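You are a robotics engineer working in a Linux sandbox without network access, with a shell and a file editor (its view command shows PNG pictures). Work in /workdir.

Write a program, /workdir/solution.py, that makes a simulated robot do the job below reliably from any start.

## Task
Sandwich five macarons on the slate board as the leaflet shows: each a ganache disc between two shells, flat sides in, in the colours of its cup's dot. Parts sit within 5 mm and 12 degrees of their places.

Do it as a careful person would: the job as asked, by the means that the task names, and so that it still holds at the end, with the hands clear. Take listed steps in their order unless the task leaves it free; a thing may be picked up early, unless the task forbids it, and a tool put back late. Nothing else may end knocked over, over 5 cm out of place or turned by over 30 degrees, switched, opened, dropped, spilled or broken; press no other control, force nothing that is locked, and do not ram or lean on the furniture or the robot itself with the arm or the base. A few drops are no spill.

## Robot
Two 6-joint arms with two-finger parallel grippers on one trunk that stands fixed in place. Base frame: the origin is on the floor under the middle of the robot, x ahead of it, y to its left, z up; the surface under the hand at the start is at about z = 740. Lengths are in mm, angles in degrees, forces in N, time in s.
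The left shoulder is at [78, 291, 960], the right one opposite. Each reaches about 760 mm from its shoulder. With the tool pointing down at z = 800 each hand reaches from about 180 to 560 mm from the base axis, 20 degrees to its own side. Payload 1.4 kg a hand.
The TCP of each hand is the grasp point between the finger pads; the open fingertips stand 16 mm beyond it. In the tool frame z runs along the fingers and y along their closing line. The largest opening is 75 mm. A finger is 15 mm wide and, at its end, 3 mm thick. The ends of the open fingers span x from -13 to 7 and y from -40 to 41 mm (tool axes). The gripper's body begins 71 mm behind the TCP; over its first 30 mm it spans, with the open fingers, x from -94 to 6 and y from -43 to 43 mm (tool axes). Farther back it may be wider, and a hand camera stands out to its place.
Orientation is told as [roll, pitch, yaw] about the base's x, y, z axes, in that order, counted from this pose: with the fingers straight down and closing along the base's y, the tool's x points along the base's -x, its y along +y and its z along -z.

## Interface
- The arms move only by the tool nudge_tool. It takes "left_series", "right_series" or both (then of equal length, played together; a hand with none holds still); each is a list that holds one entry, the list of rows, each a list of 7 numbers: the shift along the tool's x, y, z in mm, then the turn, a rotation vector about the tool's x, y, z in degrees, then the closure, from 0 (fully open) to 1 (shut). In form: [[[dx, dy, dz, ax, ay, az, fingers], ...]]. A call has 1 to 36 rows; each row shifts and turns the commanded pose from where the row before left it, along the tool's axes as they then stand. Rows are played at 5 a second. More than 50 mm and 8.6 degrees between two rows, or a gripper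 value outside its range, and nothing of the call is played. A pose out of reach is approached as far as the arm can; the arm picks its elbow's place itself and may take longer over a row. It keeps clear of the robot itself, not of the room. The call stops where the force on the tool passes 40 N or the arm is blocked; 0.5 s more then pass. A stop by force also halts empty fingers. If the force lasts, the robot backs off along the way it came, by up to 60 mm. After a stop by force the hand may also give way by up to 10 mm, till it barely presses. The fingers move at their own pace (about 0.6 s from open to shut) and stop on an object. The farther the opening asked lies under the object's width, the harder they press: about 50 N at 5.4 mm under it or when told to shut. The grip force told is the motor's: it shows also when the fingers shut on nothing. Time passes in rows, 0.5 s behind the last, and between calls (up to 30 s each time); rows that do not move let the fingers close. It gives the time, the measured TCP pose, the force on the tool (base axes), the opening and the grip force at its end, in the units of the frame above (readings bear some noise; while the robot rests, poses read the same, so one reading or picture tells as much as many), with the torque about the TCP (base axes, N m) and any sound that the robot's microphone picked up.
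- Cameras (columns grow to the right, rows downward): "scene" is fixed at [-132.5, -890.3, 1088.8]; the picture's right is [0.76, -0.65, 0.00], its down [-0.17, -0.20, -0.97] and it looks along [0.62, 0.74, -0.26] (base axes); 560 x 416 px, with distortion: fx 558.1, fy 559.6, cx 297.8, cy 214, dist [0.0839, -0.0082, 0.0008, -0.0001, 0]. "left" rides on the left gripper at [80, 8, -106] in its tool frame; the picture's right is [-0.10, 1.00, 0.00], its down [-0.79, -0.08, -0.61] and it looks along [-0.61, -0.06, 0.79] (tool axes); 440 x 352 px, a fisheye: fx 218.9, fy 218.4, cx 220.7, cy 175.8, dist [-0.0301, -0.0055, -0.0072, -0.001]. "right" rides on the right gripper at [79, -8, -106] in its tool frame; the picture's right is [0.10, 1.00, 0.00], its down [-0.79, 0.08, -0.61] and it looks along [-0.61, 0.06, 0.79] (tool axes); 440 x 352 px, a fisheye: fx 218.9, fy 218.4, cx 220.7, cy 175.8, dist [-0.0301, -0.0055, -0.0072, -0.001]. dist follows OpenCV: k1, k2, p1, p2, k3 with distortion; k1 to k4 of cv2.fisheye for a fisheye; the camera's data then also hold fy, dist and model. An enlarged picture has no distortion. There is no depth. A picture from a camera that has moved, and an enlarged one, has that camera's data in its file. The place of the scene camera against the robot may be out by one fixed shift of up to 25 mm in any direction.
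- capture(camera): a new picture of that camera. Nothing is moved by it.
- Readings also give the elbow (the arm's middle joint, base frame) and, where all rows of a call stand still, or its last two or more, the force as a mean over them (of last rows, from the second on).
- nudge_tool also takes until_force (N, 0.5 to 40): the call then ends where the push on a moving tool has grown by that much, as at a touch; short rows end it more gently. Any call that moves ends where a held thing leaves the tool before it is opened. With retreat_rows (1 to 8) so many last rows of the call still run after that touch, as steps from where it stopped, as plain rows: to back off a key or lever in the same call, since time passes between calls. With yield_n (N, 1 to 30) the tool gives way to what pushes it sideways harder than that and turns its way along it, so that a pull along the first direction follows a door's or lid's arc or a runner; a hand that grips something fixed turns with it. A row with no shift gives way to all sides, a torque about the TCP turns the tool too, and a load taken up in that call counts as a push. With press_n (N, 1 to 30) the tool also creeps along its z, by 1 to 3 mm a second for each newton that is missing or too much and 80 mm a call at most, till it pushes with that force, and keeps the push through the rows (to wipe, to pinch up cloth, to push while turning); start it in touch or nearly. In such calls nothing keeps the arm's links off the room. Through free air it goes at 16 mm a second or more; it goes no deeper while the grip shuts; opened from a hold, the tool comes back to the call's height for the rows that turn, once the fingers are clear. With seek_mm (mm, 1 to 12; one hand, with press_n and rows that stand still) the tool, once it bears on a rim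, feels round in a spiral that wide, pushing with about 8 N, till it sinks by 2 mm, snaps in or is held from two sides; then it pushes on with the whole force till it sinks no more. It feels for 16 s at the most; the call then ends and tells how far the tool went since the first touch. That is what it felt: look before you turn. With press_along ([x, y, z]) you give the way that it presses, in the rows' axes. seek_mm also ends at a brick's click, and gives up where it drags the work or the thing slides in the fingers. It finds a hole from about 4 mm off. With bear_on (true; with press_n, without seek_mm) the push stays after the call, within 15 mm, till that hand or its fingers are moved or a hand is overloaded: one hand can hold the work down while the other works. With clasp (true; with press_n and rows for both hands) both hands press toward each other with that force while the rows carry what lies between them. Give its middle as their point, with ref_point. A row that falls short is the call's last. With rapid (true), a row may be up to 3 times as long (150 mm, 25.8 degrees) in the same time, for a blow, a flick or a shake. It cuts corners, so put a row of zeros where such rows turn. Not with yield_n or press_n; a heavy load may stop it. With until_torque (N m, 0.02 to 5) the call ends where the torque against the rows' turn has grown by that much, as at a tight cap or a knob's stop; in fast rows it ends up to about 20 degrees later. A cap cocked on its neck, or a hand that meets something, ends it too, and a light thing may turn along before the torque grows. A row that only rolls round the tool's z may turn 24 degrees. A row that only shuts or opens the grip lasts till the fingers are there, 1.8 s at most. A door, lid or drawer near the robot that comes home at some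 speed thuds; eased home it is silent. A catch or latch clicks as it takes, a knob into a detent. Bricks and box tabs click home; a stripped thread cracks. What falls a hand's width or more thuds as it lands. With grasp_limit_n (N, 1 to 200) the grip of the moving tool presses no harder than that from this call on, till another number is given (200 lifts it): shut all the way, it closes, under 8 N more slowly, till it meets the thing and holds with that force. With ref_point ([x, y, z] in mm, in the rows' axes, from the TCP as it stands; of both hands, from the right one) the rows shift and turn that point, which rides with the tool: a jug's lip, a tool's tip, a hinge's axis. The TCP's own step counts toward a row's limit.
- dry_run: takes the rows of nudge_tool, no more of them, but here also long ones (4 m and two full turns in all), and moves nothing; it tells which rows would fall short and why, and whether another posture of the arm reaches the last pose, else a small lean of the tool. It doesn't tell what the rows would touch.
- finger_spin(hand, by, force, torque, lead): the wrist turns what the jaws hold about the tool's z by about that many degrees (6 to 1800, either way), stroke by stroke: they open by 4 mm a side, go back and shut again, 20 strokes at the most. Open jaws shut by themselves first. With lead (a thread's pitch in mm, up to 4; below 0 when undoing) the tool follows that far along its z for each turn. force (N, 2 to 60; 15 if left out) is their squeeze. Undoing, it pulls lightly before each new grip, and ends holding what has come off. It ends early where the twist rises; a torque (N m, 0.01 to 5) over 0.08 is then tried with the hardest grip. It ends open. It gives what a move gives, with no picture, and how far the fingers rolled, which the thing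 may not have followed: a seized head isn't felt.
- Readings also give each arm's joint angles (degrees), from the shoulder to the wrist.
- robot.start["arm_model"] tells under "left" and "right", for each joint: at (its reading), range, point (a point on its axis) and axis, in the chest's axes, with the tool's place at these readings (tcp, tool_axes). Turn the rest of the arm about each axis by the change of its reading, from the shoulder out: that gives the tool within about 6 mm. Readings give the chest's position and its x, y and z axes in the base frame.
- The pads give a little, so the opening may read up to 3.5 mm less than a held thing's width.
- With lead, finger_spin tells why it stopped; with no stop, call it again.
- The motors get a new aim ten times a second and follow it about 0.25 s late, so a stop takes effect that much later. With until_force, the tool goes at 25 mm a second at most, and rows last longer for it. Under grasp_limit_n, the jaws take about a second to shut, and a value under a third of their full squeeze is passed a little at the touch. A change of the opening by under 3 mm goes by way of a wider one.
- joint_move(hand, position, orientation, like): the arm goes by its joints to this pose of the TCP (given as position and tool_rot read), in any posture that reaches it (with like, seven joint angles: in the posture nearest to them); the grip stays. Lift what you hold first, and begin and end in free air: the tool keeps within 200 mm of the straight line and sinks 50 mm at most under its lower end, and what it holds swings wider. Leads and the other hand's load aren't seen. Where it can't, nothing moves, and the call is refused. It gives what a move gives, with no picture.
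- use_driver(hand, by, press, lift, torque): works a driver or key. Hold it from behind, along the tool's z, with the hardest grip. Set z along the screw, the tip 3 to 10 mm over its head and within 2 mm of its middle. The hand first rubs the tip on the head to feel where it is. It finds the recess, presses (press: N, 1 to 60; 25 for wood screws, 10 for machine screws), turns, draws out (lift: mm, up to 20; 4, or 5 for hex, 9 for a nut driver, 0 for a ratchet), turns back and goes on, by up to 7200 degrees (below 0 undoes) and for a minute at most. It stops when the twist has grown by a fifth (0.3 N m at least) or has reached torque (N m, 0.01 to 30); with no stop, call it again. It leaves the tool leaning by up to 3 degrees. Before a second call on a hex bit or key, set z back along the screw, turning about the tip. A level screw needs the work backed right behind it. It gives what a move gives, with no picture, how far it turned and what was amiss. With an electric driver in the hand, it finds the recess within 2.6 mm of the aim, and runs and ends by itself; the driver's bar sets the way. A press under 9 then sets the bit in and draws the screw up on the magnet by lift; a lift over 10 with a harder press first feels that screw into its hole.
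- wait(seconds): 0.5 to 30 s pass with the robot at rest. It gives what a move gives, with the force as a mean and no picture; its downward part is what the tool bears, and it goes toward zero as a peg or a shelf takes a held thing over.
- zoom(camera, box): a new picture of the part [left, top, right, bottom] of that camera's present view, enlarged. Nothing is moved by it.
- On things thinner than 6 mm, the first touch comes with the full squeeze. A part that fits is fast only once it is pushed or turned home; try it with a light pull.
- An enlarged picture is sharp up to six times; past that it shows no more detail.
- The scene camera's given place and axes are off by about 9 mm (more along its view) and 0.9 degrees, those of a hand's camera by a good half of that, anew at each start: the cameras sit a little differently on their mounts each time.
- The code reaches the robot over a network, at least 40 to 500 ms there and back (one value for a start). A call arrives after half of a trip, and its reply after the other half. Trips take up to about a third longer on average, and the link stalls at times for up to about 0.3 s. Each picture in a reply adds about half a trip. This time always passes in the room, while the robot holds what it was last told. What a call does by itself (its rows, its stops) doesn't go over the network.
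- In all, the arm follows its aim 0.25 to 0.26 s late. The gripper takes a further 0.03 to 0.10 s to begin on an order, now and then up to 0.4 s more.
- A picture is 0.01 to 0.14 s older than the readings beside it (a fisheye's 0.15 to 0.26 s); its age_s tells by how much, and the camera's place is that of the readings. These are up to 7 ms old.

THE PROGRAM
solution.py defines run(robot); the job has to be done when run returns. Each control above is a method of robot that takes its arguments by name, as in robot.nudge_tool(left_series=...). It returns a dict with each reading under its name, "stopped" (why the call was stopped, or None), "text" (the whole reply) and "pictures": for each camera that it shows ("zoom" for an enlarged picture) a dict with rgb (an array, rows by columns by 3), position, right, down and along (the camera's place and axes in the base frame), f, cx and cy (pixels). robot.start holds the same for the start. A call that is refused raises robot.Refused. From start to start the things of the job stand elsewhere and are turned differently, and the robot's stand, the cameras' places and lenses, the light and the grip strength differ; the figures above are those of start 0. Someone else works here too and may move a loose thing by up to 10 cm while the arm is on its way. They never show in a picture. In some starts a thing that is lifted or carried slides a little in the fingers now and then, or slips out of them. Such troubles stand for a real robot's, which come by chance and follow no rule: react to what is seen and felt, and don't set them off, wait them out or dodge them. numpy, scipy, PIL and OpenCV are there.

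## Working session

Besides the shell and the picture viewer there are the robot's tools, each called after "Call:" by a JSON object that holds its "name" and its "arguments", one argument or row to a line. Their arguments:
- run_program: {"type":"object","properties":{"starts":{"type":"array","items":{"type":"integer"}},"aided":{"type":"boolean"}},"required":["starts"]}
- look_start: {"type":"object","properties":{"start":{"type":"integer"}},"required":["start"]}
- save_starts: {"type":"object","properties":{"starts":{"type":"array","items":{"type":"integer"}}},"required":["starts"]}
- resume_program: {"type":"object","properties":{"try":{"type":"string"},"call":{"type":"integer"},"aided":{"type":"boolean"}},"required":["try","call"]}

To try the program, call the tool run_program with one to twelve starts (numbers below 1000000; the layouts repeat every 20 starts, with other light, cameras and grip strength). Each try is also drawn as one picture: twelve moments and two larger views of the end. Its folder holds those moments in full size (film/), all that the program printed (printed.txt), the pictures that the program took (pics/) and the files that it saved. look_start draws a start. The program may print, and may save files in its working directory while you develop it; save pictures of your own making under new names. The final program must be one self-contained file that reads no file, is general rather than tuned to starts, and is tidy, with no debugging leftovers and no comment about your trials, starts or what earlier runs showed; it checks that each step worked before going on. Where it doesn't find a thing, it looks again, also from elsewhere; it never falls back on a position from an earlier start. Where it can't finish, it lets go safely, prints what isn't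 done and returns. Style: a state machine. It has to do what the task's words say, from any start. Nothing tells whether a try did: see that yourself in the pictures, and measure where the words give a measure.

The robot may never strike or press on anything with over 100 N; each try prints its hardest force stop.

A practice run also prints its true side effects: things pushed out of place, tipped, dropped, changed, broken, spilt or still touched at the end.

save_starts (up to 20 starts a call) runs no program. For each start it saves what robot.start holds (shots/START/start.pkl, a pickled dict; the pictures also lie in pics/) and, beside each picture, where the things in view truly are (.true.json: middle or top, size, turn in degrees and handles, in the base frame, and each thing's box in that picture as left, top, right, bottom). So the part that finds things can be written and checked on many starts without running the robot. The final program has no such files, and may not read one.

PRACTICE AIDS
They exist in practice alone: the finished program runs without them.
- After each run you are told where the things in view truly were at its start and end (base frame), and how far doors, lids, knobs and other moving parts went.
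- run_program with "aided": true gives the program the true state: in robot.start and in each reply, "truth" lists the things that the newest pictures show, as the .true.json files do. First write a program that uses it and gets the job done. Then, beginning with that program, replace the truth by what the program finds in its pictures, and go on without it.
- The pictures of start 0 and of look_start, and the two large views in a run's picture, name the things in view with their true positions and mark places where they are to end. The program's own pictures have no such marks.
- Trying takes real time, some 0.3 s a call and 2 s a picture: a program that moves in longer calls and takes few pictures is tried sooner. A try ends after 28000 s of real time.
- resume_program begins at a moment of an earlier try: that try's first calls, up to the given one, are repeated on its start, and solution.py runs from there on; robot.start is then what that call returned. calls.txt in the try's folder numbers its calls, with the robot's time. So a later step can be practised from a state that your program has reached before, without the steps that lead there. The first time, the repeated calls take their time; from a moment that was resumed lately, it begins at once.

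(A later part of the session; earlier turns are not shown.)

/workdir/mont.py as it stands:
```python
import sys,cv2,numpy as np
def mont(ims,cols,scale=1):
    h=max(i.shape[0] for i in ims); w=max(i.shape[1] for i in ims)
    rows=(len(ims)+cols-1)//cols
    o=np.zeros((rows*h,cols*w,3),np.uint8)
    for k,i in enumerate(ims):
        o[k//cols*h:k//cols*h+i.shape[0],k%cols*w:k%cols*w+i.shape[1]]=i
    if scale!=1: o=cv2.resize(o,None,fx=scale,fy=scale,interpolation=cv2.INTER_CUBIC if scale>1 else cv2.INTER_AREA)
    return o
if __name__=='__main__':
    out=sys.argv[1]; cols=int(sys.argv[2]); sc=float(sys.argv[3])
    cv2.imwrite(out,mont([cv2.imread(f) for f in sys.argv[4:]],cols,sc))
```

```bash
cd /workdir && cat src/h_job.py
```

```text
# ------------------------------------------------------------- state machine

class State(Enum):
    SURVEY = auto()
    CHOOSE = auto()
    APPROACH = auto()
    STRADDLE = auto()
    SWAP = auto()
    GRASP = auto()
    TURN_OVER = auto()
    CARRY = auto()
    AIM = auto()
    CLOSE_IN = auto()
    SET_DOWN = auto()
    RELEASE = auto()
    CHECK = auto()
    SEEK_PART = auto()
    SEEK_BOARD = auto()
    TURN_BACK = auto()
    INSPECT = auto()
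    WIND_UP = auto()
    DONE = auto()


class Job:
    """Each state is a method that does one step, checks it and names the next state."""

    def __init__(self, robot):
        self.robot = robot
        self.right, self.left = Hand(robot, 'right'), Hand(robot, 'left')
        self.scene = Scene()
        self.planner = Planner(self.scene, [self.right, self.left])
        self.hand = None            # the one that is away from its parking place
        self.part = self.transfer = None
        self.yaw = 0.0
        self.grip = None            # the held part's middle from the fingertips, in tool axes
        self.origin = None          # where the held part lay
        self.tries = Counter()
        self.inspected = set()      # cups
        self.given_up = {}          # cup: why

    def run(self):
        state = State.SURVEY
        while state is not State.DONE:
            dbg('==', state.name, self.part and str(self.part))  #dbg
            try:
                state = getattr(self, state.name.lower())()
            except self.robot.Refused as refusal:
                print(f'The robot refused a call: {refusal}')
                state = State.DONE if state is State.WIND_UP else State.WIND_UP
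        self.report()

    def report(self):
        if not self.scene.parts:
            print('Not done: the board and the parts were not found.')
        for part in self.scene.parts:
            if not part.placed:
                print(f'Not done: the {part} is not in its place; {self.given_up.get(part.cup, "the work broke off")}.')

    # -- helpers

    def too_often(self, what, limit):
        """Counts a try at something and tells whether it was one too many."""
        self.tries[what] += 1
        return self.tries[what] > limit

    def give_up(self, part, why):
        self.given_up[part.cup] = f'the {part} {why}'
        return State.CHOOSE

    def travel(self, goal):
        """Go to a stance by a free way.  If that fails, the planner will shun the stance."""
        route = self.planner.route(self.hand, goal, self.part)
        if route is not None and self.hand.move(route):
            return True
        self.planner.failed.append((self.hand, goal))
        return False

    def take_turn(self, hand):
        """Park the other hand before this one works."""
        if self.hand not in (None, hand):
            self.hand.set_opening(FULL_OPENING)
            if not (self.scene.parts and self.travel(self.hand.park)):
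                self.hand.move([self.hand.stance().at(self.hand.park.tip[2]), self.hand.park])
        self.hand = hand

    def rise(self):
        stance = self.hand.stance()
        return stance.tip[2] > HOVER_Z - 5 or self.hand.move([stance.at(HOVER_Z)], pace=0.5)

    def try_otherwise(self, stance, state):
        """Back away from a stance that didn't serve, and shun it from now on."""
        self.planner.failed.append((self.hand, stance))
        self.rise()
        return state

    def holds_part(self):
        return self.hand.closure == 1 and -6 < self.hand.opening - DIAMETER[self.part.kind] < 3

    def lost_part(self):
        """The fingers are empty; the part lies somewhere below them."""
        self.grip = None
        self.part.note_fall()
        self.part.centre = at_height(self.hand.pose()[0], TRAY_Z + HALF_HEIGHT[self.part.kind])
        self.inspected.clear()
        return State.SEEK_PART

    def goal(self):
        return self.scene.place_of(self.part) if self.transfer.spot is None else self.transfer.spot

    def grasp_stance(self):
        pitch = self.transfer.pitch
        return Stance(grasp_tip(self.part.shape, self.part.centre, self.yaw, pitch), self.yaw, pitch)

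    def release_stance(self, above):
        pitch = self.transfer.pitch
        return Stance(self.goal() + above * UP - attitude(self.yaw, pitch) @ self.grip, self.yaw, pitch)

    def held_centre(self):
        tip, rot = self.hand.pose()
        return tip + rot @ self.grip

    def observe(self, close_up=True):
        """Take a picture; gives it, the loose parts that it confirms and whether it confirms the board."""
        view = self.hand.look(close_up)
        if self.grip is not None:
            self.part.centre = self.held_centre()
        return view, *self.scene.observe(self.hand, view)

    def sight_held(self, view):
        """The held part's sighting; it may have slid in the fingers."""
        view.block_out()
        rot, expected = self.hand.pose()[1], self.held_centre()
        shift = rot @ WHITE_SHIFT * (self.part.name == 'vanilla')
        for slide in (0, 5, -5, 10):
            sighting = fit_part(view, self.part.shape, expected + rot @ [-slide, 0, 0], 5)
            if sighting and sighting.share > 0.33 and sighting.agreement > 0.65:
                dbg('  held', self.grip, 'miss', rot.T @ (sighting.centre(view) - expected), '%.2f %.2f' % (sighting.share, sighting.agreement), slide)  #dbg
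                return replace(sighting, local=sighting.local * HELD_LOOKS + shift @ view.rot)
        dbg('  held: not seen')  #dbg
        return None

    def measure_grip(self, view):
        """Weigh where the part is seen in the fingers against where it was thought to be; gives the sighting."""
        sighting = self.sight_held(view)
        if sighting is not None:
            rot = self.hand.pose()[1]
            weights = sighting.weights @ view.rot.T @ rot
            normal, miss = weights.T @ weights, (sighting.centre(view) - self.held_centre()) @ rot
            self.grip = self.grip + np.linalg.solve(normal + np.diag(1 / GRIP_SPREAD ** 2), normal @ miss)
        return sighting

    # -- states

    def survey(self):
        """Look round with both hands, calibrate them, and find the leaflet, the board and the parts."""
        if self.too_often('survey', 3):
            return State.WIND_UP
        scene, hands = self.scene, (self.right, self.left)
        elsewhere = (self.tries['survey'] - 1) * np.array([-15.0, 25.0, 15.0])
        scene.cups, scene.parts = [], []
        self.take_turn(self.left)
        self.look_round(self.right, FIRST_LOOKS, elsewhere)
        self.register((0.3, 0.2))
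        scene.leaflet = find_leaflet(self.right.model.survey)
        if scene.leaflet is None:
            return State.SURVEY
        shift = elsewhere + (scene.leaflet.centre - NEAR_LEAFLET) * [1, 0.6, 0]
        for hand in hands:
            self.look_round(hand, CLOSE_LOOKS[hand.side], shift)
        things = self.register((0.3, 0.2, 0.15))
        views = self.right.model.survey + self.left.model.survey
        if any(hand.model.fingertips is None for hand in hands) or not scene.read_board(things, views):
            return State.SURVEY
        if len(scene.find_parts(things, scene.parts)) < len(scene.parts) and self.tries['survey'] < 2:
            return State.SURVEY
        for reach in (7, 4, 3):
            for view in views:
                scene.sight(view, reach)
            for hand in hands:
                hand.model.solve((10, 5, 3, 3))
            scene.adopt_marks()
        scene.leaflet = find_leaflet(self.right.model.survey) or scene.leaflet
        dbg([(c.shell, c.ganache) for c in scene.cups], scene.board, [h.model.flaws for h in hands])  #dbg
        return State.CHOOSE

    def look_round(self, hand, stances, shift):
        self.take_turn(hand)
        model = hand.model
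        for numbers in stances:
            stance = stance_of(*numbers)
            hand.move([replace(stance, tip=stance.tip + shift)], rest=2)
            model.survey.append(hand.look())
            if stance.pitch >= 25:
                model.survey.append(hand.look(close_up=True))
        close_ups = [view for view in model.survey if view.fisheye is None]
        model.fingertips = find_fingertips(close_ups, model.mount_pos, model.mount_rot)

    def register(self, slacks):
        """Calibrate both hands roughly from the round things in their pictures; gives those things."""
        views = self.right.model.survey + self.left.model.survey
        for slack in slacks:
            for view in views:
                view.block_out()
            things = gather(views, slack)
            self.right.model.solve()
            self.left.model.solve()
        return things

    def choose(self):
        """Take the easiest part of the lowest open layer, unless one has to be laid aside first."""
        waiting = [part for part in self.scene.parts if not part.placed and part.cup not in self.given_up]
        if not waiting:
            return State.INSPECT
        layer = [part for part in waiting if part.kind == waiting[0].kind]
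        strays = [part for part in waiting if self.scene.wants_free_spot(part, layer)]
        transfers = (list(filter(None, (self.planner.transfer(part, aside=True) for part in strays)))
                     or list(filter(None, (self.planner.turning(part) if part.inverted else self.planner.transfer(part)
                                           for part in layer if part.centre is not None and not part.leans))))
        if not transfers:
            self.part = layer[0]
            if self.part.centre is None:
                return self.give_up(self.part, 'was not found')
            if self.too_often(('reach', self.part), 2):
                return self.give_up(self.part, 'is out of reach')
            return State.SEEK_PART
        transfer = min(transfers, key=lambda t: t.cost + (t.hand is not self.hand) - 2 * (t.part is self.part))
        dbg('  plan', transfer.part, transfer.hand.side, transfer.pitch, transfer.spot, transfer.cost)  #dbg
        if self.too_often(transfer.part, 20):
            return self.give_up(transfer.part, 'could not be brought there')
        self.take_turn(transfer.hand)
        self.part, self.transfer = transfer.part, transfer
        return State.STRADDLE if self.part.leans else State.APPROACH

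    def approach(self):
        """Bring the open fingers just over the part, looking at it on the way down."""
        hand, part = self.hand, self.part
        self.yaw = self.planner.best_yaw(hand, part, part.centre, self.transfer.pitch)
        hand.set_opening(DIAMETER[part.kind] + OPEN_BY)
        if self.yaw is None or not self.travel(self.grasp_stance().at(HOVER_Z)):
            return State.CHOOSE
        view, seen, _ = self.observe()
        if part not in seen:
            if self.scene.find_leaning(view, part):
                return State.CHOOSE
            return self.try_otherwise(self.grasp_stance(), State.SEEK_PART)
        if norm(part.centre - self.scene.place_of(part)) < GOOD_WITHIN and not part.inverted:
            return State.CHECK
        if self.scene.shows_side(part):
            part.note_side(view)
            dbg('  side', part.flat)  #dbg
            if part.tumbled and (abs(part.flat) > 0.6 or self.too_often(('side', part), 4)):
                part.tumbled = False
                return State.CHOOSE
            if part.tumbled and part.centre[2] < SLATE_Z:
                return self.try_otherwise(self.grasp_stance(), State.CHOOSE)
        if self.scene.look_alike(part) or self.scene.may_be_upside_down(part):
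            return State.SWAP
        if self.scene.note_ledges(view, part):
            dbg('  ledge', self.scene.ledge_distance(part.centre))  #dbg
            return State.CHOOSE
        over = self.grasp_stance().at(part.centre[2] + viewing_height(self.transfer.pitch))
        if not hand.move([over], pace=0.4):
            return self.try_otherwise(over, State.CHOOSE)
        if part not in self.observe()[1]:
            return self.try_otherwise(over, State.SEEK_PART)
        return State.SWAP if self.scene.look_alike(part) else State.GRASP

    def straddle(self):
        """Bring the open fingers just over a part that leans on something, measuring it anew on the way."""
        hand, part = self.hand, self.part
        hand.set_opening(DIAMETER[part.kind] + OPEN_BY)
        for height in (HOVER_Z + 15, HOVER_Z):
            self.yaw = self.planner.best_yaw(hand, part, part.centre, self.transfer.pitch)
            if self.yaw is None or not self.travel(self.grasp_stance().at(height)):
                return State.CHOOSE
            if not self.scene.find_leaning(self.observe()[0], part):
                return self.try_otherwise(self.grasp_stance(), State.SEEK_PART)
        over = self.grasp_stance().at(part.centre[2] + 8 + viewing_height(self.transfer.pitch))
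        if not hand.move([over], pace=0.4):
            return self.try_otherwise(over, State.CHOOSE)
        if not self.scene.find_leaning(self.observe()[0], part):
            return self.try_otherwise(over, State.SEEK_PART)
        return State.GRASP

    def swap(self):
        """The thing has another part's colour, or the wrong side up: the two change roles, or it gets another look.

        A shell that still shows the wrong side after that has to be turned over."""
        part, other = self.part, self.scene.look_alike(self.part)
        self.rise()
        if self.too_often(('swap', part), 7):
            return self.give_up(part, 'lies the wrong side up')
        if other is None and part.shows_wrong_side and self.tries['swap', part] > 2:
            part.inverted = True
            return State.CHOOSE
        other = other or self.scene.twin_of(part)
        if other is None:
            return self.try_otherwise(self.grasp_stance(), State.CHOOSE)
        part.swap_with(other)
        return State.CHOOSE

    def grasp(self):
        """Go down round the part, shut gently and lift it.  A hand whose fingers have slid off goes deeper."""
        hand, part, stance = self.hand, self.part, self.grasp_stance()
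        stance = stance.at(stance.tip[2] - 0.8 * min(self.tries['slid off', hand], 2))
        hand.ease_down(stance.at(stance.tip[2] - LEANING_DEPTH * part.leans))
        miss = hand.pose()[0] - stance.tip
        if norm(miss[:2]) > 3.5 or miss[2] > 3.3:
            return self.try_otherwise(stance, State.CHOOSE)
        hand.grip(0)
        tip, rot = hand.pose()
        if self.holds_part():
            self.rise()
        if not self.holds_part():
            self.tries['slid off', hand] += 1
            hand.grip(DIAMETER[part.kind] + OPEN_BY)
            return self.try_otherwise(stance, State.SEEK_PART)
        if not part.leans and abs(part.centre[2] - HALF_HEIGHT[part.kind] - TRAY_Z) < 1:
            self.scene.free_spots.append(at_height(part.centre, TRAY_Z))
        self.grip, self.origin = (part.centre - tip) @ rot * [1, 0, 1], part.centre
        part.mark = part.tilt = None
        return State.TURN_OVER if self.transfer.turn_over else State.CARRY

    def turn_over(self):
        """Stand the shell on its edge on a free spot and tip it over; the next look at it tells if that worked."""
        hand, part, pitch = self.hand, self.part, TURNING_PITCHES[1]
        yaw = self.planner.best_yaw(hand, part, self.transfer.spot + 15 * UP, pitch)
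        if yaw is None:
            return State.TURN_BACK
        middle = at_height(self.transfer.spot, TRAY_Z + DIAMETER[part.kind] / 2) - TURNING_WAY * heading(yaw)
        standing = Stance(middle - attitude(yaw, pitch) @ self.grip, yaw, pitch)
        for stance in (standing.at(HOVER_Z + 10), standing.at(standing.tip[2] + 15)):
            arrived = self.travel(stance)
            if not self.holds_part():
                return self.lost_part()
            if not arrived:
                return State.TURN_BACK
            self.observe(close_up=False)
        hand.ease_down(standing, heights=(0,))
        hand.drag(TURNING_WAY * heading(yaw), TURNING_FORCES[self.tries['turn', part] % len(TURNING_FORCES)])
        self.tries['turn', part] += 1
        hand.grip(DIAMETER[part.kind] + OPEN_BY)
        return self.lost_part()

    def carry(self):
        """Bring the part over its goal."""
        self.rise()
        self.yaw = self.planner.best_yaw(self.hand, self.part, self.goal(), self.transfer.pitch)
        arrived = self.holds_part() and self.yaw is not None and self.travel(self.release_stance(0).at(HOVER_Z))
        if not self.holds_part():
            return self.lost_part()
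        if not arrived:
            return State.TURN_BACK if self.yaw is None or self.too_often(('carry', self.part), 3) else State.CARRY
        return State.AIM

    def aim(self):
        """See the goal, what already lies there, and the part in the fingers."""
        view, _, board_seen = self.observe()
        if self.transfer.spot is None:
            if not board_seen:
                return State.SEEK_BOARD
            stack = self.part.cup.stack
            if stack and not self.scene.lies_right(view, stack[-1]) and not self.too_often(('below', self.part), 2):
                below = stack.pop()
                below.put_at(below.centre)
                return State.TURN_BACK
        self.measure_grip(view)
        return State.CLOSE_IN

    def close_in(self):
        """Bring the part just over its goal, and see both once more."""
        over = self.release_stance(viewing_height(self.transfer.pitch))
        arrived = self.hand.move([over], pace=0.4)
        if not self.holds_part():
            return self.lost_part()
        if not arrived:
            return self.try_otherwise(over, State.TURN_BACK if self.too_often(('carry', self.part), 3) else State.CARRY)
        view, _, board_seen = self.observe()
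        self.measure_grip(view)
        return State.SET_DOWN if board_seen or self.transfer.spot is not None else State.SEEK_BOARD

    def set_down(self):
        """Lower the part onto its goal and see whether it is in the right place; if not, lift it and aim anew.

        That may drag the part below it, which therefore gets another look."""
        hand, part = self.hand, self.part
        hand.ease_down(self.release_stance(0), SET_HEIGHTS[part.kind])
        if not self.holds_part():
            return self.lost_part()
        view = self.observe()[0]
        sighting, centre, goal = self.measure_grip(view), self.held_centre(), self.goal()
        tip, rot = hand.pose()
        if sighting is not None:
            centre = sighting.centre_at(view, goal[2] if part.kind == 'ganache' else max(goal[2], centre[2]))[0]
        dbg('  rests', centre - goal, 'by grip', self.held_centre() - goal, true_offset(part))  #dbg
        part.centre = at_height(centre, goal[2])
        if self.transfer.spot is not None or gap(centre, goal) < AIM_WITHIN or self.too_often(('set', part), 2):
            return State.RELEASE
        self.grip = (centre - tip) @ rot
        hand.move([hand.stance().at(tip[2] + 14)], pace=0.4)
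        return State.CARRY if part.cup.stack else State.CLOSE_IN

    def release(self):
        """Open and lift the empty fingers."""
        self.hand.grip(DIAMETER[self.part.kind] + 10)
        self.grip = None
        self.part.put_at(self.part.centre)
        self.rise()
        return State.CHECK

    def check(self):
        """See that the part lies where it should; if not, it counts as loose again."""
        part = self.part
        view, seen, board_seen = self.observe()
        if part not in seen:
            return State.SEEK_PART
        if self.transfer.spot is not None:
            return State.CHOOSE
        if not board_seen:
            return State.SEEK_BOARD
        if part.kind == 'lower':
            part.note_side(view)
            if part.shows_wrong_side:
                return State.SWAP
        off = gap(part.centre, self.scene.place_of(part))
        dbg('  check', part.centre - self.scene.place_of(part), part.flat, true_offset(part))  #dbg
        if off < GOOD_WITHIN or off < ALLOWED and self.too_often(('mend', part), 2):
            part.mark, part.tumbled = None, False
            part.cup.stack.append(part)
        return State.CHOOSE

    def seek_part(self):
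        """Look for a part from one place after another, till it is seen where the fingers can take it."""
        scene, part = self.scene, self.part
        self.rise()
        self.hand.set_opening(FULL_OPENING)
        for hand, stance in self.planner.lookouts(part.centre, self.hand):
            self.take_turn(hand)
            self.travel(stance)
            view, seen, board_seen = self.observe(close_up=False)
            if not board_seen:
                scene.find_board(view)
            if ((part in seen or scene.find_strays(view, seen, part)) and self.planner.can_take(part)
                    or scene.find_leaning(view, part) and self.planner.can_take(part)):
                return State.CHOOSE
        return self.give_up(part, 'is out of sight or out of reach')

    def seek_board(self):
        """Look for the board, which isn't where it was thought to be."""
        hand, holding = self.hand, self.grip is not None
        self.rise()
        if not self.too_often(('board', self.part), 4):
            for other, stance in self.planner.lookouts(self.scene.place_of(self.part), hand):
                if holding and other is not hand:
                    continue
                self.take_turn(other)
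                self.travel(replace(stance, pitch=self.transfer.pitch) if holding else stance)
                if holding and not self.holds_part():
                    return self.lost_part()
                if self.scene.find_board(other.look()):
                    return State.CARRY if holding else State.SEEK_PART
        self.give_up(self.part, 'could not be aimed at its cup')
        return State.TURN_BACK if holding else State.CHOOSE

    def turn_back(self):
        """The goal can't be had with this hold: bring the part to a free spot, or else back to where it lay."""
        if self.too_often(('back', self.part), 4):
            return State.WIND_UP
        spot = self.planner.resting_spot(self.hand, self.part, self.transfer.pitch)
        self.transfer.spot = self.origin if spot is None else spot
        self.tries['carry', self.part] = 0
        return State.CARRY

    def inspect(self):
        """Look once more at the top of every stack."""
        cup = next((cup for cup in self.scene.cups if cup not in self.inspected and cup not in self.given_up), None)
        if cup is None:
            return State.WIND_UP
        self.inspected.add(cup)
        transfer = self.planner.transfer(cup.stack[-1])
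        if transfer is None:
            return State.INSPECT
        self.take_turn(transfer.hand)
        self.part, self.transfer = transfer.part, replace(transfer, spot=None)
        self.yaw = self.planner.best_yaw(self.hand, self.part, self.part.centre, transfer.pitch)
        if not self.travel(self.grasp_stance().at(HOVER_Z + 15)):
            return State.INSPECT
        cup.stack.pop().put_at(self.part.centre)
        return State.CHECK

    def wind_up(self):
        """Put down what is still held, and park."""
        if self.grip is not None and self.holds_part():
            self.hand.ease_down(self.hand.stance().at(TABLE_Z))
            self.hand.grip(DIAMETER[self.part.kind] + 10)
        if self.hand is not None:
            self.rise()
            self.take_turn(None)
        return State.DONE


def run(robot):
    Job(robot).run()
```

```bash
cd /workdir && cat t89.py; cat build.py; cat lib.py; ls runs | tail -30
```

```text
from lib import *
B={}
for fn in ('m035.txt','m036.txt','m038.txt','m040.txt'):
    for l in open(fn):
        t=l.split(); B[int(t[0])%20]=[float(x) for x in t[1:4]]
ims=[]
for lay in range(20):
    run=[r for r in sorted(glob.glob('runs/0[34][01568]_start3*')) if int(r.split('start')[1])%20==lay][-1]
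    fs=[f for f in sorted(glob.glob(run+'/pics/0[0-2]*_right.png')) if not f.endswith('000_right.png')]
    xs,ys=np.arange(560,80,-2.),np.arange(150,-450,-2.)
    plane=np.stack(np.broadcast_arrays(xs[:,None],ys,740.),-1)
    v=raw_view(load_pic(fs[3]),'right'); px=v.pixels(plane)
    im=(v.colours(px)*1.5).clip(0,255).astype(np.uint8)[...,::-1].copy(); im[~v.shows(px)]=0
    bx,by,a=B[lay]; m=Mark(np.array([bx,by,0.]),a)
    for d,c in ((43,(0,255,0)),(103,(0,255,255)),(163,(0,0,255))):
        P=min(([on_mark(m,np.array([o,s*d,0.])) for o in (-100,100)] for s in (1,-1)),key=lambda p:p[0][0])
        cv2.line(im,*[(int((150-p[1])/2),int((560-p[0])/2)) for p in P],c,1)
    cv2.putText(im,str(lay),(3,15),0,0.5,(0,0,255)); ims.append(im)
cv2.imwrite('v/a.png',mont(ims,5))
# the failed situation
job=Job(Stub(start_of(14))); sc=job.scene
sc.leaflet=Mark(np.array([560.,-190,0]),0.); sc.board=Mark(np.array([464.,-192,0]),-79.)
sc.cups=[Cup(o,s,g) for o,s,g in zip(CUP_OFFSETS,['green','yellow','purple','brown','blue'],['chocolate','mango','vanilla','caramel','raspberry'])]
p=Part('lower',sc.cups[3]); p.put_at(np.array([330.,-202,745])); p.inverted=True; q=Part('upper',sc.cups[3]); q.put_at(np.array([416.,73,749]))
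sc.parts=[p,q]; sc.free_spots=[np.array([x,y,744.]) for x,y in ((415,73),(482,74),(548,75),(615,77),(682,78),(681,146))]
print('turning',job.planner.turning(p))
for s in [*job.planner.free_spots(p),np.array([515.,75,749]),np.array([350.,-205,745])]:
    print(s,[job.planner.ratings(h,p,s+15*UP,TURNING_PITCHES[1:])[0][0] for h in job.planner.hands])
import glob,sys
src=''.join(open(f).read() for f in sorted(glob.glob('/workdir/src/*.py')))
if len(sys.argv)>1 and sys.argv[1]=='final':
    src=''.join(l for l in src.splitlines(True) if not l.rstrip().endswith('#dbg'))
else:
    src+=''.join(open(f).read() for f in sys.argv[1:])+open('/workdir/harness.py').read()
compile(src,'solution.py','exec'); open('/workdir/solution.py','w').write(src); print(len(src.splitlines()),'lines')
import pickle,glob,sys,json,time
exec(''.join(open(f).read() for f in sorted(glob.glob('/workdir/src/*.py'))))
from mont import mont
np.set_printoptions(suppress=True,linewidth=200,precision=2)
def raw_view(pic,side,R=None,p=None,opening=75.):
    v=View(pic,None,opening,1); Rc=Rotation.from_matrix(np.array([pic['right'],pic['down'],pic['along']]).T).as_matrix()
    v.rot=Rc if R is None else R; v.pos=np.array(pic['position']) if p is None else p
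    s=1 if side=='left' else -1
    Rm=Rotation.from_matrix(np.array([[-0.098*s,0.995,0],[-0.787,-0.078*s,-0.612],[-0.609,-0.06*s,0.791]]).T).as_matrix()
    Rt=v.rot@Rm.T; pt=v.pos-Rt@CAMERA_MOUNT[side]; v.Rm=Rm
    v.gripper=[pt+((c+[0,opening/2,0])*[1,sg,1])@Rt.T for c in FINGER_ENDS for sg in(1,-1)]+[pt+GRIPPER_BODY@Rt.T]
    v.block_out(); return v
def dbg(*a):
    if VERBOSE: print(*a)
VERBOSE=False
TRUTH=[]
def records(run):
    f=open(f'/workdir/runs/{run}/rec.pkl','rb'); o=[]
    while True:
        try: o.append(pickle.load(f))
        except EOFError: return o
class Stub:
    class Refused(Exception): pass
    def __init__(s,start): s.start=start
def start_of(n): return pickle.load(open(f'/workdir/shots/{n}/start.pkl','rb'))
def true_offset(p): return ''
class Replay:
    class Refused(Exception): pass
    def __init__(s,R): s.R=R; s.start=R[0][2]; s.n=0
    def __getattr__(s,name):
        def call(**kw):
            s.n+=1; assert s.R[s.n][0]==name,(s.n,name,s.R[s.n][0]); return s.R[s.n][2]
        return call
import os
def load_pic(f):
    d=json.load(open(f[:-4]+'.json')); d={k:(np.array(v) if isinstance(v,list) else v) for k,v in d.items()}
    d['rgb']=cv2.imread(f)[...,::-1].copy(); return d
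class PicReplay:
    """replays only the pictures of a run; moves report nothing new"""
    class Refused(Exception): pass
    def __init__(s,run,start):
        s.start=start; s.files=[f for f in sorted(glob.glob(f'/workdir/runs/{run}/pics/*.png')) if not os.path.basename(f).startswith('000')]; s.n=0
    def nudge_tool(s,**kw): return {**{k:v for k,v in s.start.items() if k!='pictures'},'stopped':None}
    def _next(s,key):
        f=s.files[s.n]; s.n+=1; assert f.endswith(key+'.png'),(f,key); return {'pictures':{key:load_pic(f)}}
    def capture(s,camera): return s._next(camera)
    def zoom(s,camera,box): return s._next('zoom')
def surveyed(run):
    """a Job after the survey of a recorded run"""
    R=records(run); job=Job(Replay(R)); st=State.SURVEY
    while st is State.SURVEY: st=job.survey()
    return job,R
def true_pose(p): return ''
038_start357
038_start358
039_start305
039_start308
039_start316
039_start353
040_start320
040_start321
040_start322
040_start324
040_start325
040_start326
040_start327
040_start328
040_start330
040_start331
040_start332
040_start333
041_start336
041_start337
041_start338
041_start339
041_start340
041_start363
041_start366
041_start368
041_start369
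041_start373
041_start374
041_start375
```

```bash
cd /workdir && cat src/a_head.py src/e_hand.py
```

```text
"""Sandwich five macarons on the slate board.

The layers go on in the leaflet's order: all lower shells (flat side up), all
ganache discs, all upper shells (flat side down).  The hand cameras find the
things and calibrate the arms against them; every grasp and every placing is
aimed from a close picture and checked in another one.  A part that no single
arm can bring to its cup is handed over on a free spot of its tray.  One that
slips out of the fingers is sought, laid flat and, if need be, turned over.

Units: mm, degrees, N.  Positions are in the base frame unless said otherwise.
"""
import itertools
from collections import Counter
from copy import copy
from dataclasses import dataclass, field, replace
from enum import Enum, auto

import cv2
import numpy as np
from scipy.optimize import linear_sum_assignment
from scipy.spatial.transform import Rotation

# ---------------------------------------------------------------- the things

TABLE_Z, TRAY_Z, LEDGE_Z, SLATE_Z, RIM_Z = 740.0, 744.0, 748.5, 753.9, 758.1
CUP_OFFSETS, DOT_OFFSET = 66.0 * np.arange(-2, 3), 39.8
SLATE = np.array([-168, -56.5, 0]), np.array([168, 29.5, SLATE_Z])      # its corners, from the middle cup
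TRAY_REACH = 150.0                                                      # of the parts from their tray's middle
UP = np.array([0.0, 0.0, 1.0])


def lathe(profile):
    """Points on a body of revolution, from (height, radius) pairs."""
    turn = np.linspace(0, 2 * np.pi, 72, endpoint=False)
    return np.array([[r * np.cos(a), r * np.sin(a), z] for z, r in profile for a in turn])


SHELL_PROFILE = [(-5, 20.0), (-3, 20.65), (-0.5, 20.05), (1.5, 19.2), (3, 17.4), (4.2, 13.5), (5, 5)]
SHAPES = {
    'upper': lathe(SHELL_PROFILE),
    'lower': lathe([(-z, r) for z, r in SHELL_PROFILE]),
    'ganache': lathe([(-4, 17.5), (-3.1, 18.7), (3.1, 18.7), (4, 17.5)]),
    'dot': lathe([(0, 12.55)]),
    'rim': lathe([(0, 24.35), (SLATE_Z - RIM_Z, 24.35)]),
}
# The lit tops; the flanks under them may be lost in shadow.
FACES = {**SHAPES, 'lower': lathe([(5, 19.85), (3.3, 20.45)]), 'ganache': lathe([(4, 17.5), (3.1, 18.7)]),
         'rim': lathe([(0, 24.35)])}

DIAMETER = {'disc': 39.5, 'upper': 41.0, 'lower': 41.0, 'ganache': 37.2, 'dot': 25.1, 'rim': 48.7}
USUAL_Z = {'disc': 749.0, 'dot': SLATE_Z, 'rim': RIM_Z}
HALF_HEIGHT = {'lower': 5.0, 'ganache': 4.0, 'upper': 5.0}
FLAT_UP = {'lower': 1, 'ganache': 0, 'upper': -1}
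TURNED_OVER = {'lower': 'upper', 'ganache': 'ganache', 'upper': 'lower'}
LAYERS = ['lower', 'ganache', 'upper']
STACK_Z = {'lower': 759.7, 'ganache': 768.4, 'upper': 777.6}    # middles of the parts in a cup

PAPER_WHITE = np.array([1.017, 1.0, 0.938])     # in the light for which these colours hold
SHELL_COLOURS = {'green': (150, 188, 111), 'yellow': (217, 188, 81), 'purple': (159, 123, 178),
                 'blue': (107, 156, 190), 'brown': (121, 83, 58)}
GANACHE_COLOURS = {'mango': (240, 150, 58), 'vanilla': (228, 222, 205), 'caramel': (212, 165, 100),
                   'raspberry': (187, 56, 70), 'chocolate': (84, 63, 51)}
COLOURS = {**SHELL_COLOURS, **GANACHE_COLOURS}
# Hue range (degrees) and least saturations by which coloured discs are cut out of a picture.
HUE_BANDS = [((6, 66), (0.24, 0.32, 0.42)), ((6, 28), (0.32,)), ((38, 66), (0.32,)), ((66, 145), (0.15, 0.25)),
             ((172, 228), (0.14, 0.22, 0.3, 0.37)), ((245, 320), (0.09, 0.16, 0.22)), ((325, 368), (0.4,))]
WHITE_LEVELS = (110, 130, 150, 170, 190, 210, 228, 243)
LEAST_AGREEMENT, MOST_DOUBT, SIDE_CLEAR = 0.7, 5.0, 0.4
LEAST_LEAN, MOST_LEAN = 8.0, 58.0       # of a part that has come to rest against something

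LEAFLET_HALF_WIDTH, LEAFLET_LENGTH, LEAFLET_LEAN = 210.0, 300.0, 30.0

# ----------------------------------------------------------------- the robot

CAMERA_MOUNT = {'left': np.array([79.5, 7.8, -106.3]), 'right': np.array([79.5, -7.8, -106.3])}
FINGERTIP = np.array([6.5, 0.0, 16.0])      # tool frame: between the near corners of the tips
FULL_OPENING = 75.3
GRIP_FORCE, TOUCH_FORCE, STOP_FORCE = 10, 4, 12
CLOSE_UP = [110, 70, 330, 246]              # part of a hand camera's view around the fingertips
# Corners of a finger and of the gripper's body (tool frame; a finger's y counts from its pad).
FINGER_ENDS = [np.array(corners, float) for corners in (
    [(6.5, 0, 16), (6.5, 3, 16), (-3.5, 0, 16), (-3.5, 3, 16), (6.5, 0, -12), (6.5, 7, -12), (-32, 0, -12)],
    [(6.5, 0, -12), (6.5, 7, -12), (-32, 0, -12), (6.5, 0, -66), (6.5, 28, -66), (-94, 0, -66), (-94, 24, -66)])]
GRIPPER_BODY = np.array([(x, y, z) for x in (6, -94) for y in (-62, 62) for z in (-62, -104)], float)
# Balls (x, y, z, radius) that stand for a finger and for the rest of the hand when room is reckoned.
FINGER_BALLS = np.array([(4.5, 1.5, 14, 2), (-2, 1.5, 14, 2), (2, 3, 0, 4.5), (-14, 3, 2, 4),
                         (-3, 7, -25, 9), (-42, 7, -25, 9), (-80, 12, -62, 14)])
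BODY_BALLS = np.array([(x, y, -82, 19) for x in (-8, -78) for y in (-46, 0, 46)] + [(82, 0, -110, 20)])
ARM_RADIUS = 50.0
LEAST_ELBOW, STEADY_ELBOW = 20.0, 40.0      # an arm stretched beyond the second is slow to settle
PLAY = np.array([0.03, 0.27, 0.12, 0.5, 0.45, 0.44])    # how far friction holds each joint behind its command
PLATFORM = np.array([-400, -500, 0]), np.array([168, 500, 856])     # the robot's own stand

# ------------------------------------------------------------------ the work

HOVER_Z = 805.0                                             # of the fingertips, between the places
# Of the fingertips over a held part's underside: below its widest line, and clear of the cup's rim.
TIP_HEIGHT = {'lower': 5.5, 'ganache': 3.0, 'upper': 0.5}
# Steps by which a part goes down onto its goal.  An upper shell stays just clear of the ganache, not to drag it.
SET_HEIGHTS = {'lower': (4, 1, -1, -2), 'ganache': (4, 1, -1), 'upper': (6, 3.2, 3.2)}
GRIP_SPREAD = np.array([2.0, 0.7, 1.5])                     # of a held part's place in the fingers
HELD_LOOKS = 0.99                                           # of its size, as the fingers shade its edge
WHITE_SHIFT = np.array([-1.4, 0.0, 2.0])                    # tool frame: a held white disc looks nearer than it is
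OPEN_BY = 13.0                                              # over a part's width
LEDGE_ROOM = 12.0                                           # between a finger and a tray's outer edge
PITCHES = np.arange(-10.0, 46, 5)
RELAY_COST = 2.5
LEANING_DEPTH = 2.5                                         # the fingertips go that much deeper round a leaning part
LEANING_DOUBT = 4.0                                         # of its place; the fingers may feel their way by that much
# A shell is turned over by taking it at the first pitch, standing it on its edge at the second, and leading it
# ahead while the edge, pressed onto the tray, stays behind.
TURNING_PITCHES, TURNING_WAY, TURNING_FORCES = (45.0, -35.0), 35.0, (4, 6, 8)
AIM_WITHIN, GOOD_WITHIN, ALLOWED = 2.0, 3.0, 4.0            # of a part from its place

# Stances as fingertips' x, y, z, then yaw and pitch.
PARKS = {'left': (203, 505, 965, 55, 0), 'right': (265, -443, 965, -35, 0)}
FIRST_LOOKS = [(340, -400, 950, -15, 55), (290, -340, 890, -15, 15), (300, -250, 870, 15, 30), (270, -130, 890, 5, 5)]
# The other looks hold for a leaflet that stands at NEAR_LEAFLET, and are shifted with the real one.
NEAR_LEAFLET = np.array([450.0, -190.0, 0.0])
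CLOSE_LOOKS = {
    'right': [(340, -20, 850, 45, 30), (310, -100, 850, -10, 10), (320, -250, 835, 20, 20),
              (300, -500, 850, -25, 10), (380, -490, 835, -20, 30)],
    'left': [(340, 270, 950, -5, 55), (330, 290, 845, -45, 30), (430, 170, 835, -10, 30), (290, 160, 850, -5, 10),
             (330, 40, 845, 10, 25), (300, -20, 855, -50, 20)]}
# Places from which a lost thing is sought: first counted from its last place, then from the leaflet.
NEARBY_LOOKS = [(0, 0), (-70, 0), (0, 110), (0, -110), (80, 0)]
TABLE_LOOKS = [(-150, 0), (-150, -170), (-140, -340), (-20, -340), (-150, 170), (-130, 350), (-10, 350)]


# --------------------------------------------------------------------- hands

@dataclass
class Stance:
    """Where the fingertips are, which way the hand faces and how far its fingers lean forward."""
    tip: np.ndarray
    yaw: float
    pitch: float

    @property
    def rot(self):
        return attitude(self.yaw, self.pitch)

    def at(self, z):
        return Stance(at_height(self.tip, z), self.yaw, self.pitch)


def stance_of(x, y, z, yaw, pitch):
    return Stance(np.array([x, y, z], float), yaw, pitch)


def camera_axes(picture):
    return Rotation.from_matrix(np.array([picture['right'], picture['down'], picture['along']]).T).as_matrix()


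class Hand:
    """One arm with its gripper and its camera."""

    def __init__(self, robot, side):
        self.robot, self.side = robot, side
        self.chain = Chain(robot.start['arm_model'][side], np.array(robot.start['chest position']))
        self.closure = 0.0
        self.lag = np.zeros(6)      # of the joints behind their commands
        self._note(robot.start)
        picture = robot.start['pictures'][side]
        self.gains = white_balance(picture['rgb'])
        self.camera_bias = picture['position'] - (self.read_pos + self.read_rot @ CAMERA_MOUNT[side])
        self.model = Calibration(self.chain, CAMERA_MOUNT[side], self.read_rot.T @ camera_axes(picture),
                                 leads=side == 'right')
        self.park = stance_of(*PARKS[side])
        self.park_angles = self.chain.inverse(self.park.tip, self.park.rot)[0]

    def _note(self, reply):
        self.read_pos = np.array(reply[f'{self.side}_position'], float)
        self.read_rot = Rotation.from_euler('xyz', reply[f'{self.side}_tool_rot'], degrees=True).as_matrix() @ TOOL_DOWN
        self.opening = reply[f'{self.side}_grip_width']
        self.support = reply[f'{self.side}_wrist_force'][2]

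    def angles(self):
        return self.chain.inverse(self.read_pos, self.read_rot)[0]

    def pose(self):
        """The true place of the fingertips and the true tool axes."""
        return self.model.fingertip_pose(self.angles())

    def stance(self):
        tip, rot = self.pose()
        yaw = bearing(np.cross(rot[:, 1], UP))
        return Stance(tip, yaw, float(np.degrees(np.arctan2(rot[:, 2] @ heading(yaw), -rot[2, 2]))))

    def _play(self, rows, **options):
        """Play rows; False if they were stopped or fell short."""
        for first in range(0, len(rows), 36):
            series = [[[*map(float, row), self.closure] for row in rows[first:first + 36]]]
            reply = self.robot.nudge_tool(**{f'{self.side}_series': series}, **options)
            self._note(reply)
            dbg(' move', self.side[0], len(rows), options, 't', reply['clock'], 'F', reply[f'{self.side}_wrist_force'], 'w', self.opening, reply[f'{self.side}_grasp_force'], reply['stopped'] or '', [k for k in reply if 'reach' in k] or '')  #dbg
            if reply['stopped'] or any('out of reach' in key for key in reply):
                return False
        return True

    def _arrival(self, q, stance):
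        """The joint angles at a stance, coming straight from the angles q; notes how the joints will lag there."""
        start_pos, start_rot = self.chain.forward(q)[:2]
        pos, rot = self.model.readings_for(stance.tip, stance.rot)
        share = np.array([[0.5], [0.8], [0.95], [1.0]])
        path = self.chain.inverse(start_pos + (pos - start_pos) * share,
                                  turn(rotvec(rot @ start_rot.T) * share) @ start_rot)[0]
        for step in np.diff([q, *path], axis=0):
            self.lag = np.clip(self.lag - 4 * step, -PLAY, PLAY)
        return path[-1]

    def move(self, stances, pace=1.0, rest=1, **options):
        """Go through these stances on straight lines, easing in and out at each; False if stopped on the way."""
        rows, q = [], self.angles()
        elbow = q[2]
        for stance in stances:
            pos, rot = self.chain.forward(q - self.lag)[:2]
            q = self._arrival(q, stance)
            goal_pos, goal_rot = self.chain.forward(q - self.lag)[:2]
            shift, twist = rot.T @ (goal_pos - pos), rotvec(rot.T @ goal_rot)
            count = int(np.ceil(1.5 * max(norm(shift) / 48, norm(twist) / 8.4, 0.01) / pace))
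            share = np.linspace(0, 1, count + 1)
            share = share ** 2 * (3 - 2 * share)
            rows += [np.r_[turn(twist * a).T @ shift, twist] * (b - a) for a, b in zip(share, share[1:])]
        if min(elbow, q[2]) < STEADY_ELBOW and abs(q[2] - elbow) > 2:
            rest += 13
        done = self._play(rows + [np.zeros(6)] * rest, **options)
        self.lag = np.clip(self.lag + 0.35 * (self.angles() - q), -PLAY, PLAY) if done else np.zeros(6)
        dbg('   to', stance.tip, round(stance.yaw), round(stance.pitch), 'miss', self.pose()[0] - stance.tip)  #dbg
        return done

    def ease_down(self, stance, heights=(4, 1, 0)):
        """Go down through these heights over a stance, each step making up for the last; a touch ends it."""
        in_air = self.support
        for above in heights:
            step = stance.at(stance.tip[2] + above)
            if self.pose()[0][2] > step.tip[2] + 0.7:
                stopped = not self.move([step], 0.2, until_force=STOP_FORCE)
                if stopped or above < 2 and self.support > in_air + TOUCH_FORCE:
                    return

    def drag(self, shift, force):
        """Press down with this force, and keep it up along a level way."""
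        rot = self.pose()[1]
        rows = [np.zeros(6)] * 6 + [np.r_[shift @ rot / 14, 0, 0, 0]] * 14
        self._play(rows, press_n=force, press_along=[float(x) for x in -UP @ rot])
        self.lag = np.zeros(6)

    def set_opening(self, width):
        """The fingers go to this width with the next move."""
        self.closure = float(np.clip(1 - width / FULL_OPENING, 0, 1))

    def grip(self, width):
        self.set_opening(width)
        self._play([np.zeros(6)] * 2, grasp_limit_n=GRIP_FORCE)

    def look(self, close_up=False):
        if close_up:
            picture = self.robot.zoom(camera=self.side, box=CLOSE_UP)['pictures']['zoom']
        else:
            picture = self.robot.capture(camera=self.side)['pictures'][self.side]
        self.read_rot = camera_axes(picture) @ self.model.mount_rot.T
        self.read_pos = picture['position'] - self.camera_bias - self.read_rot @ self.model.mount_pos
        view = View(picture, self.angles(), self.opening, self.gains)
        self.model.place(view)
        view.block_out()
        return view
```

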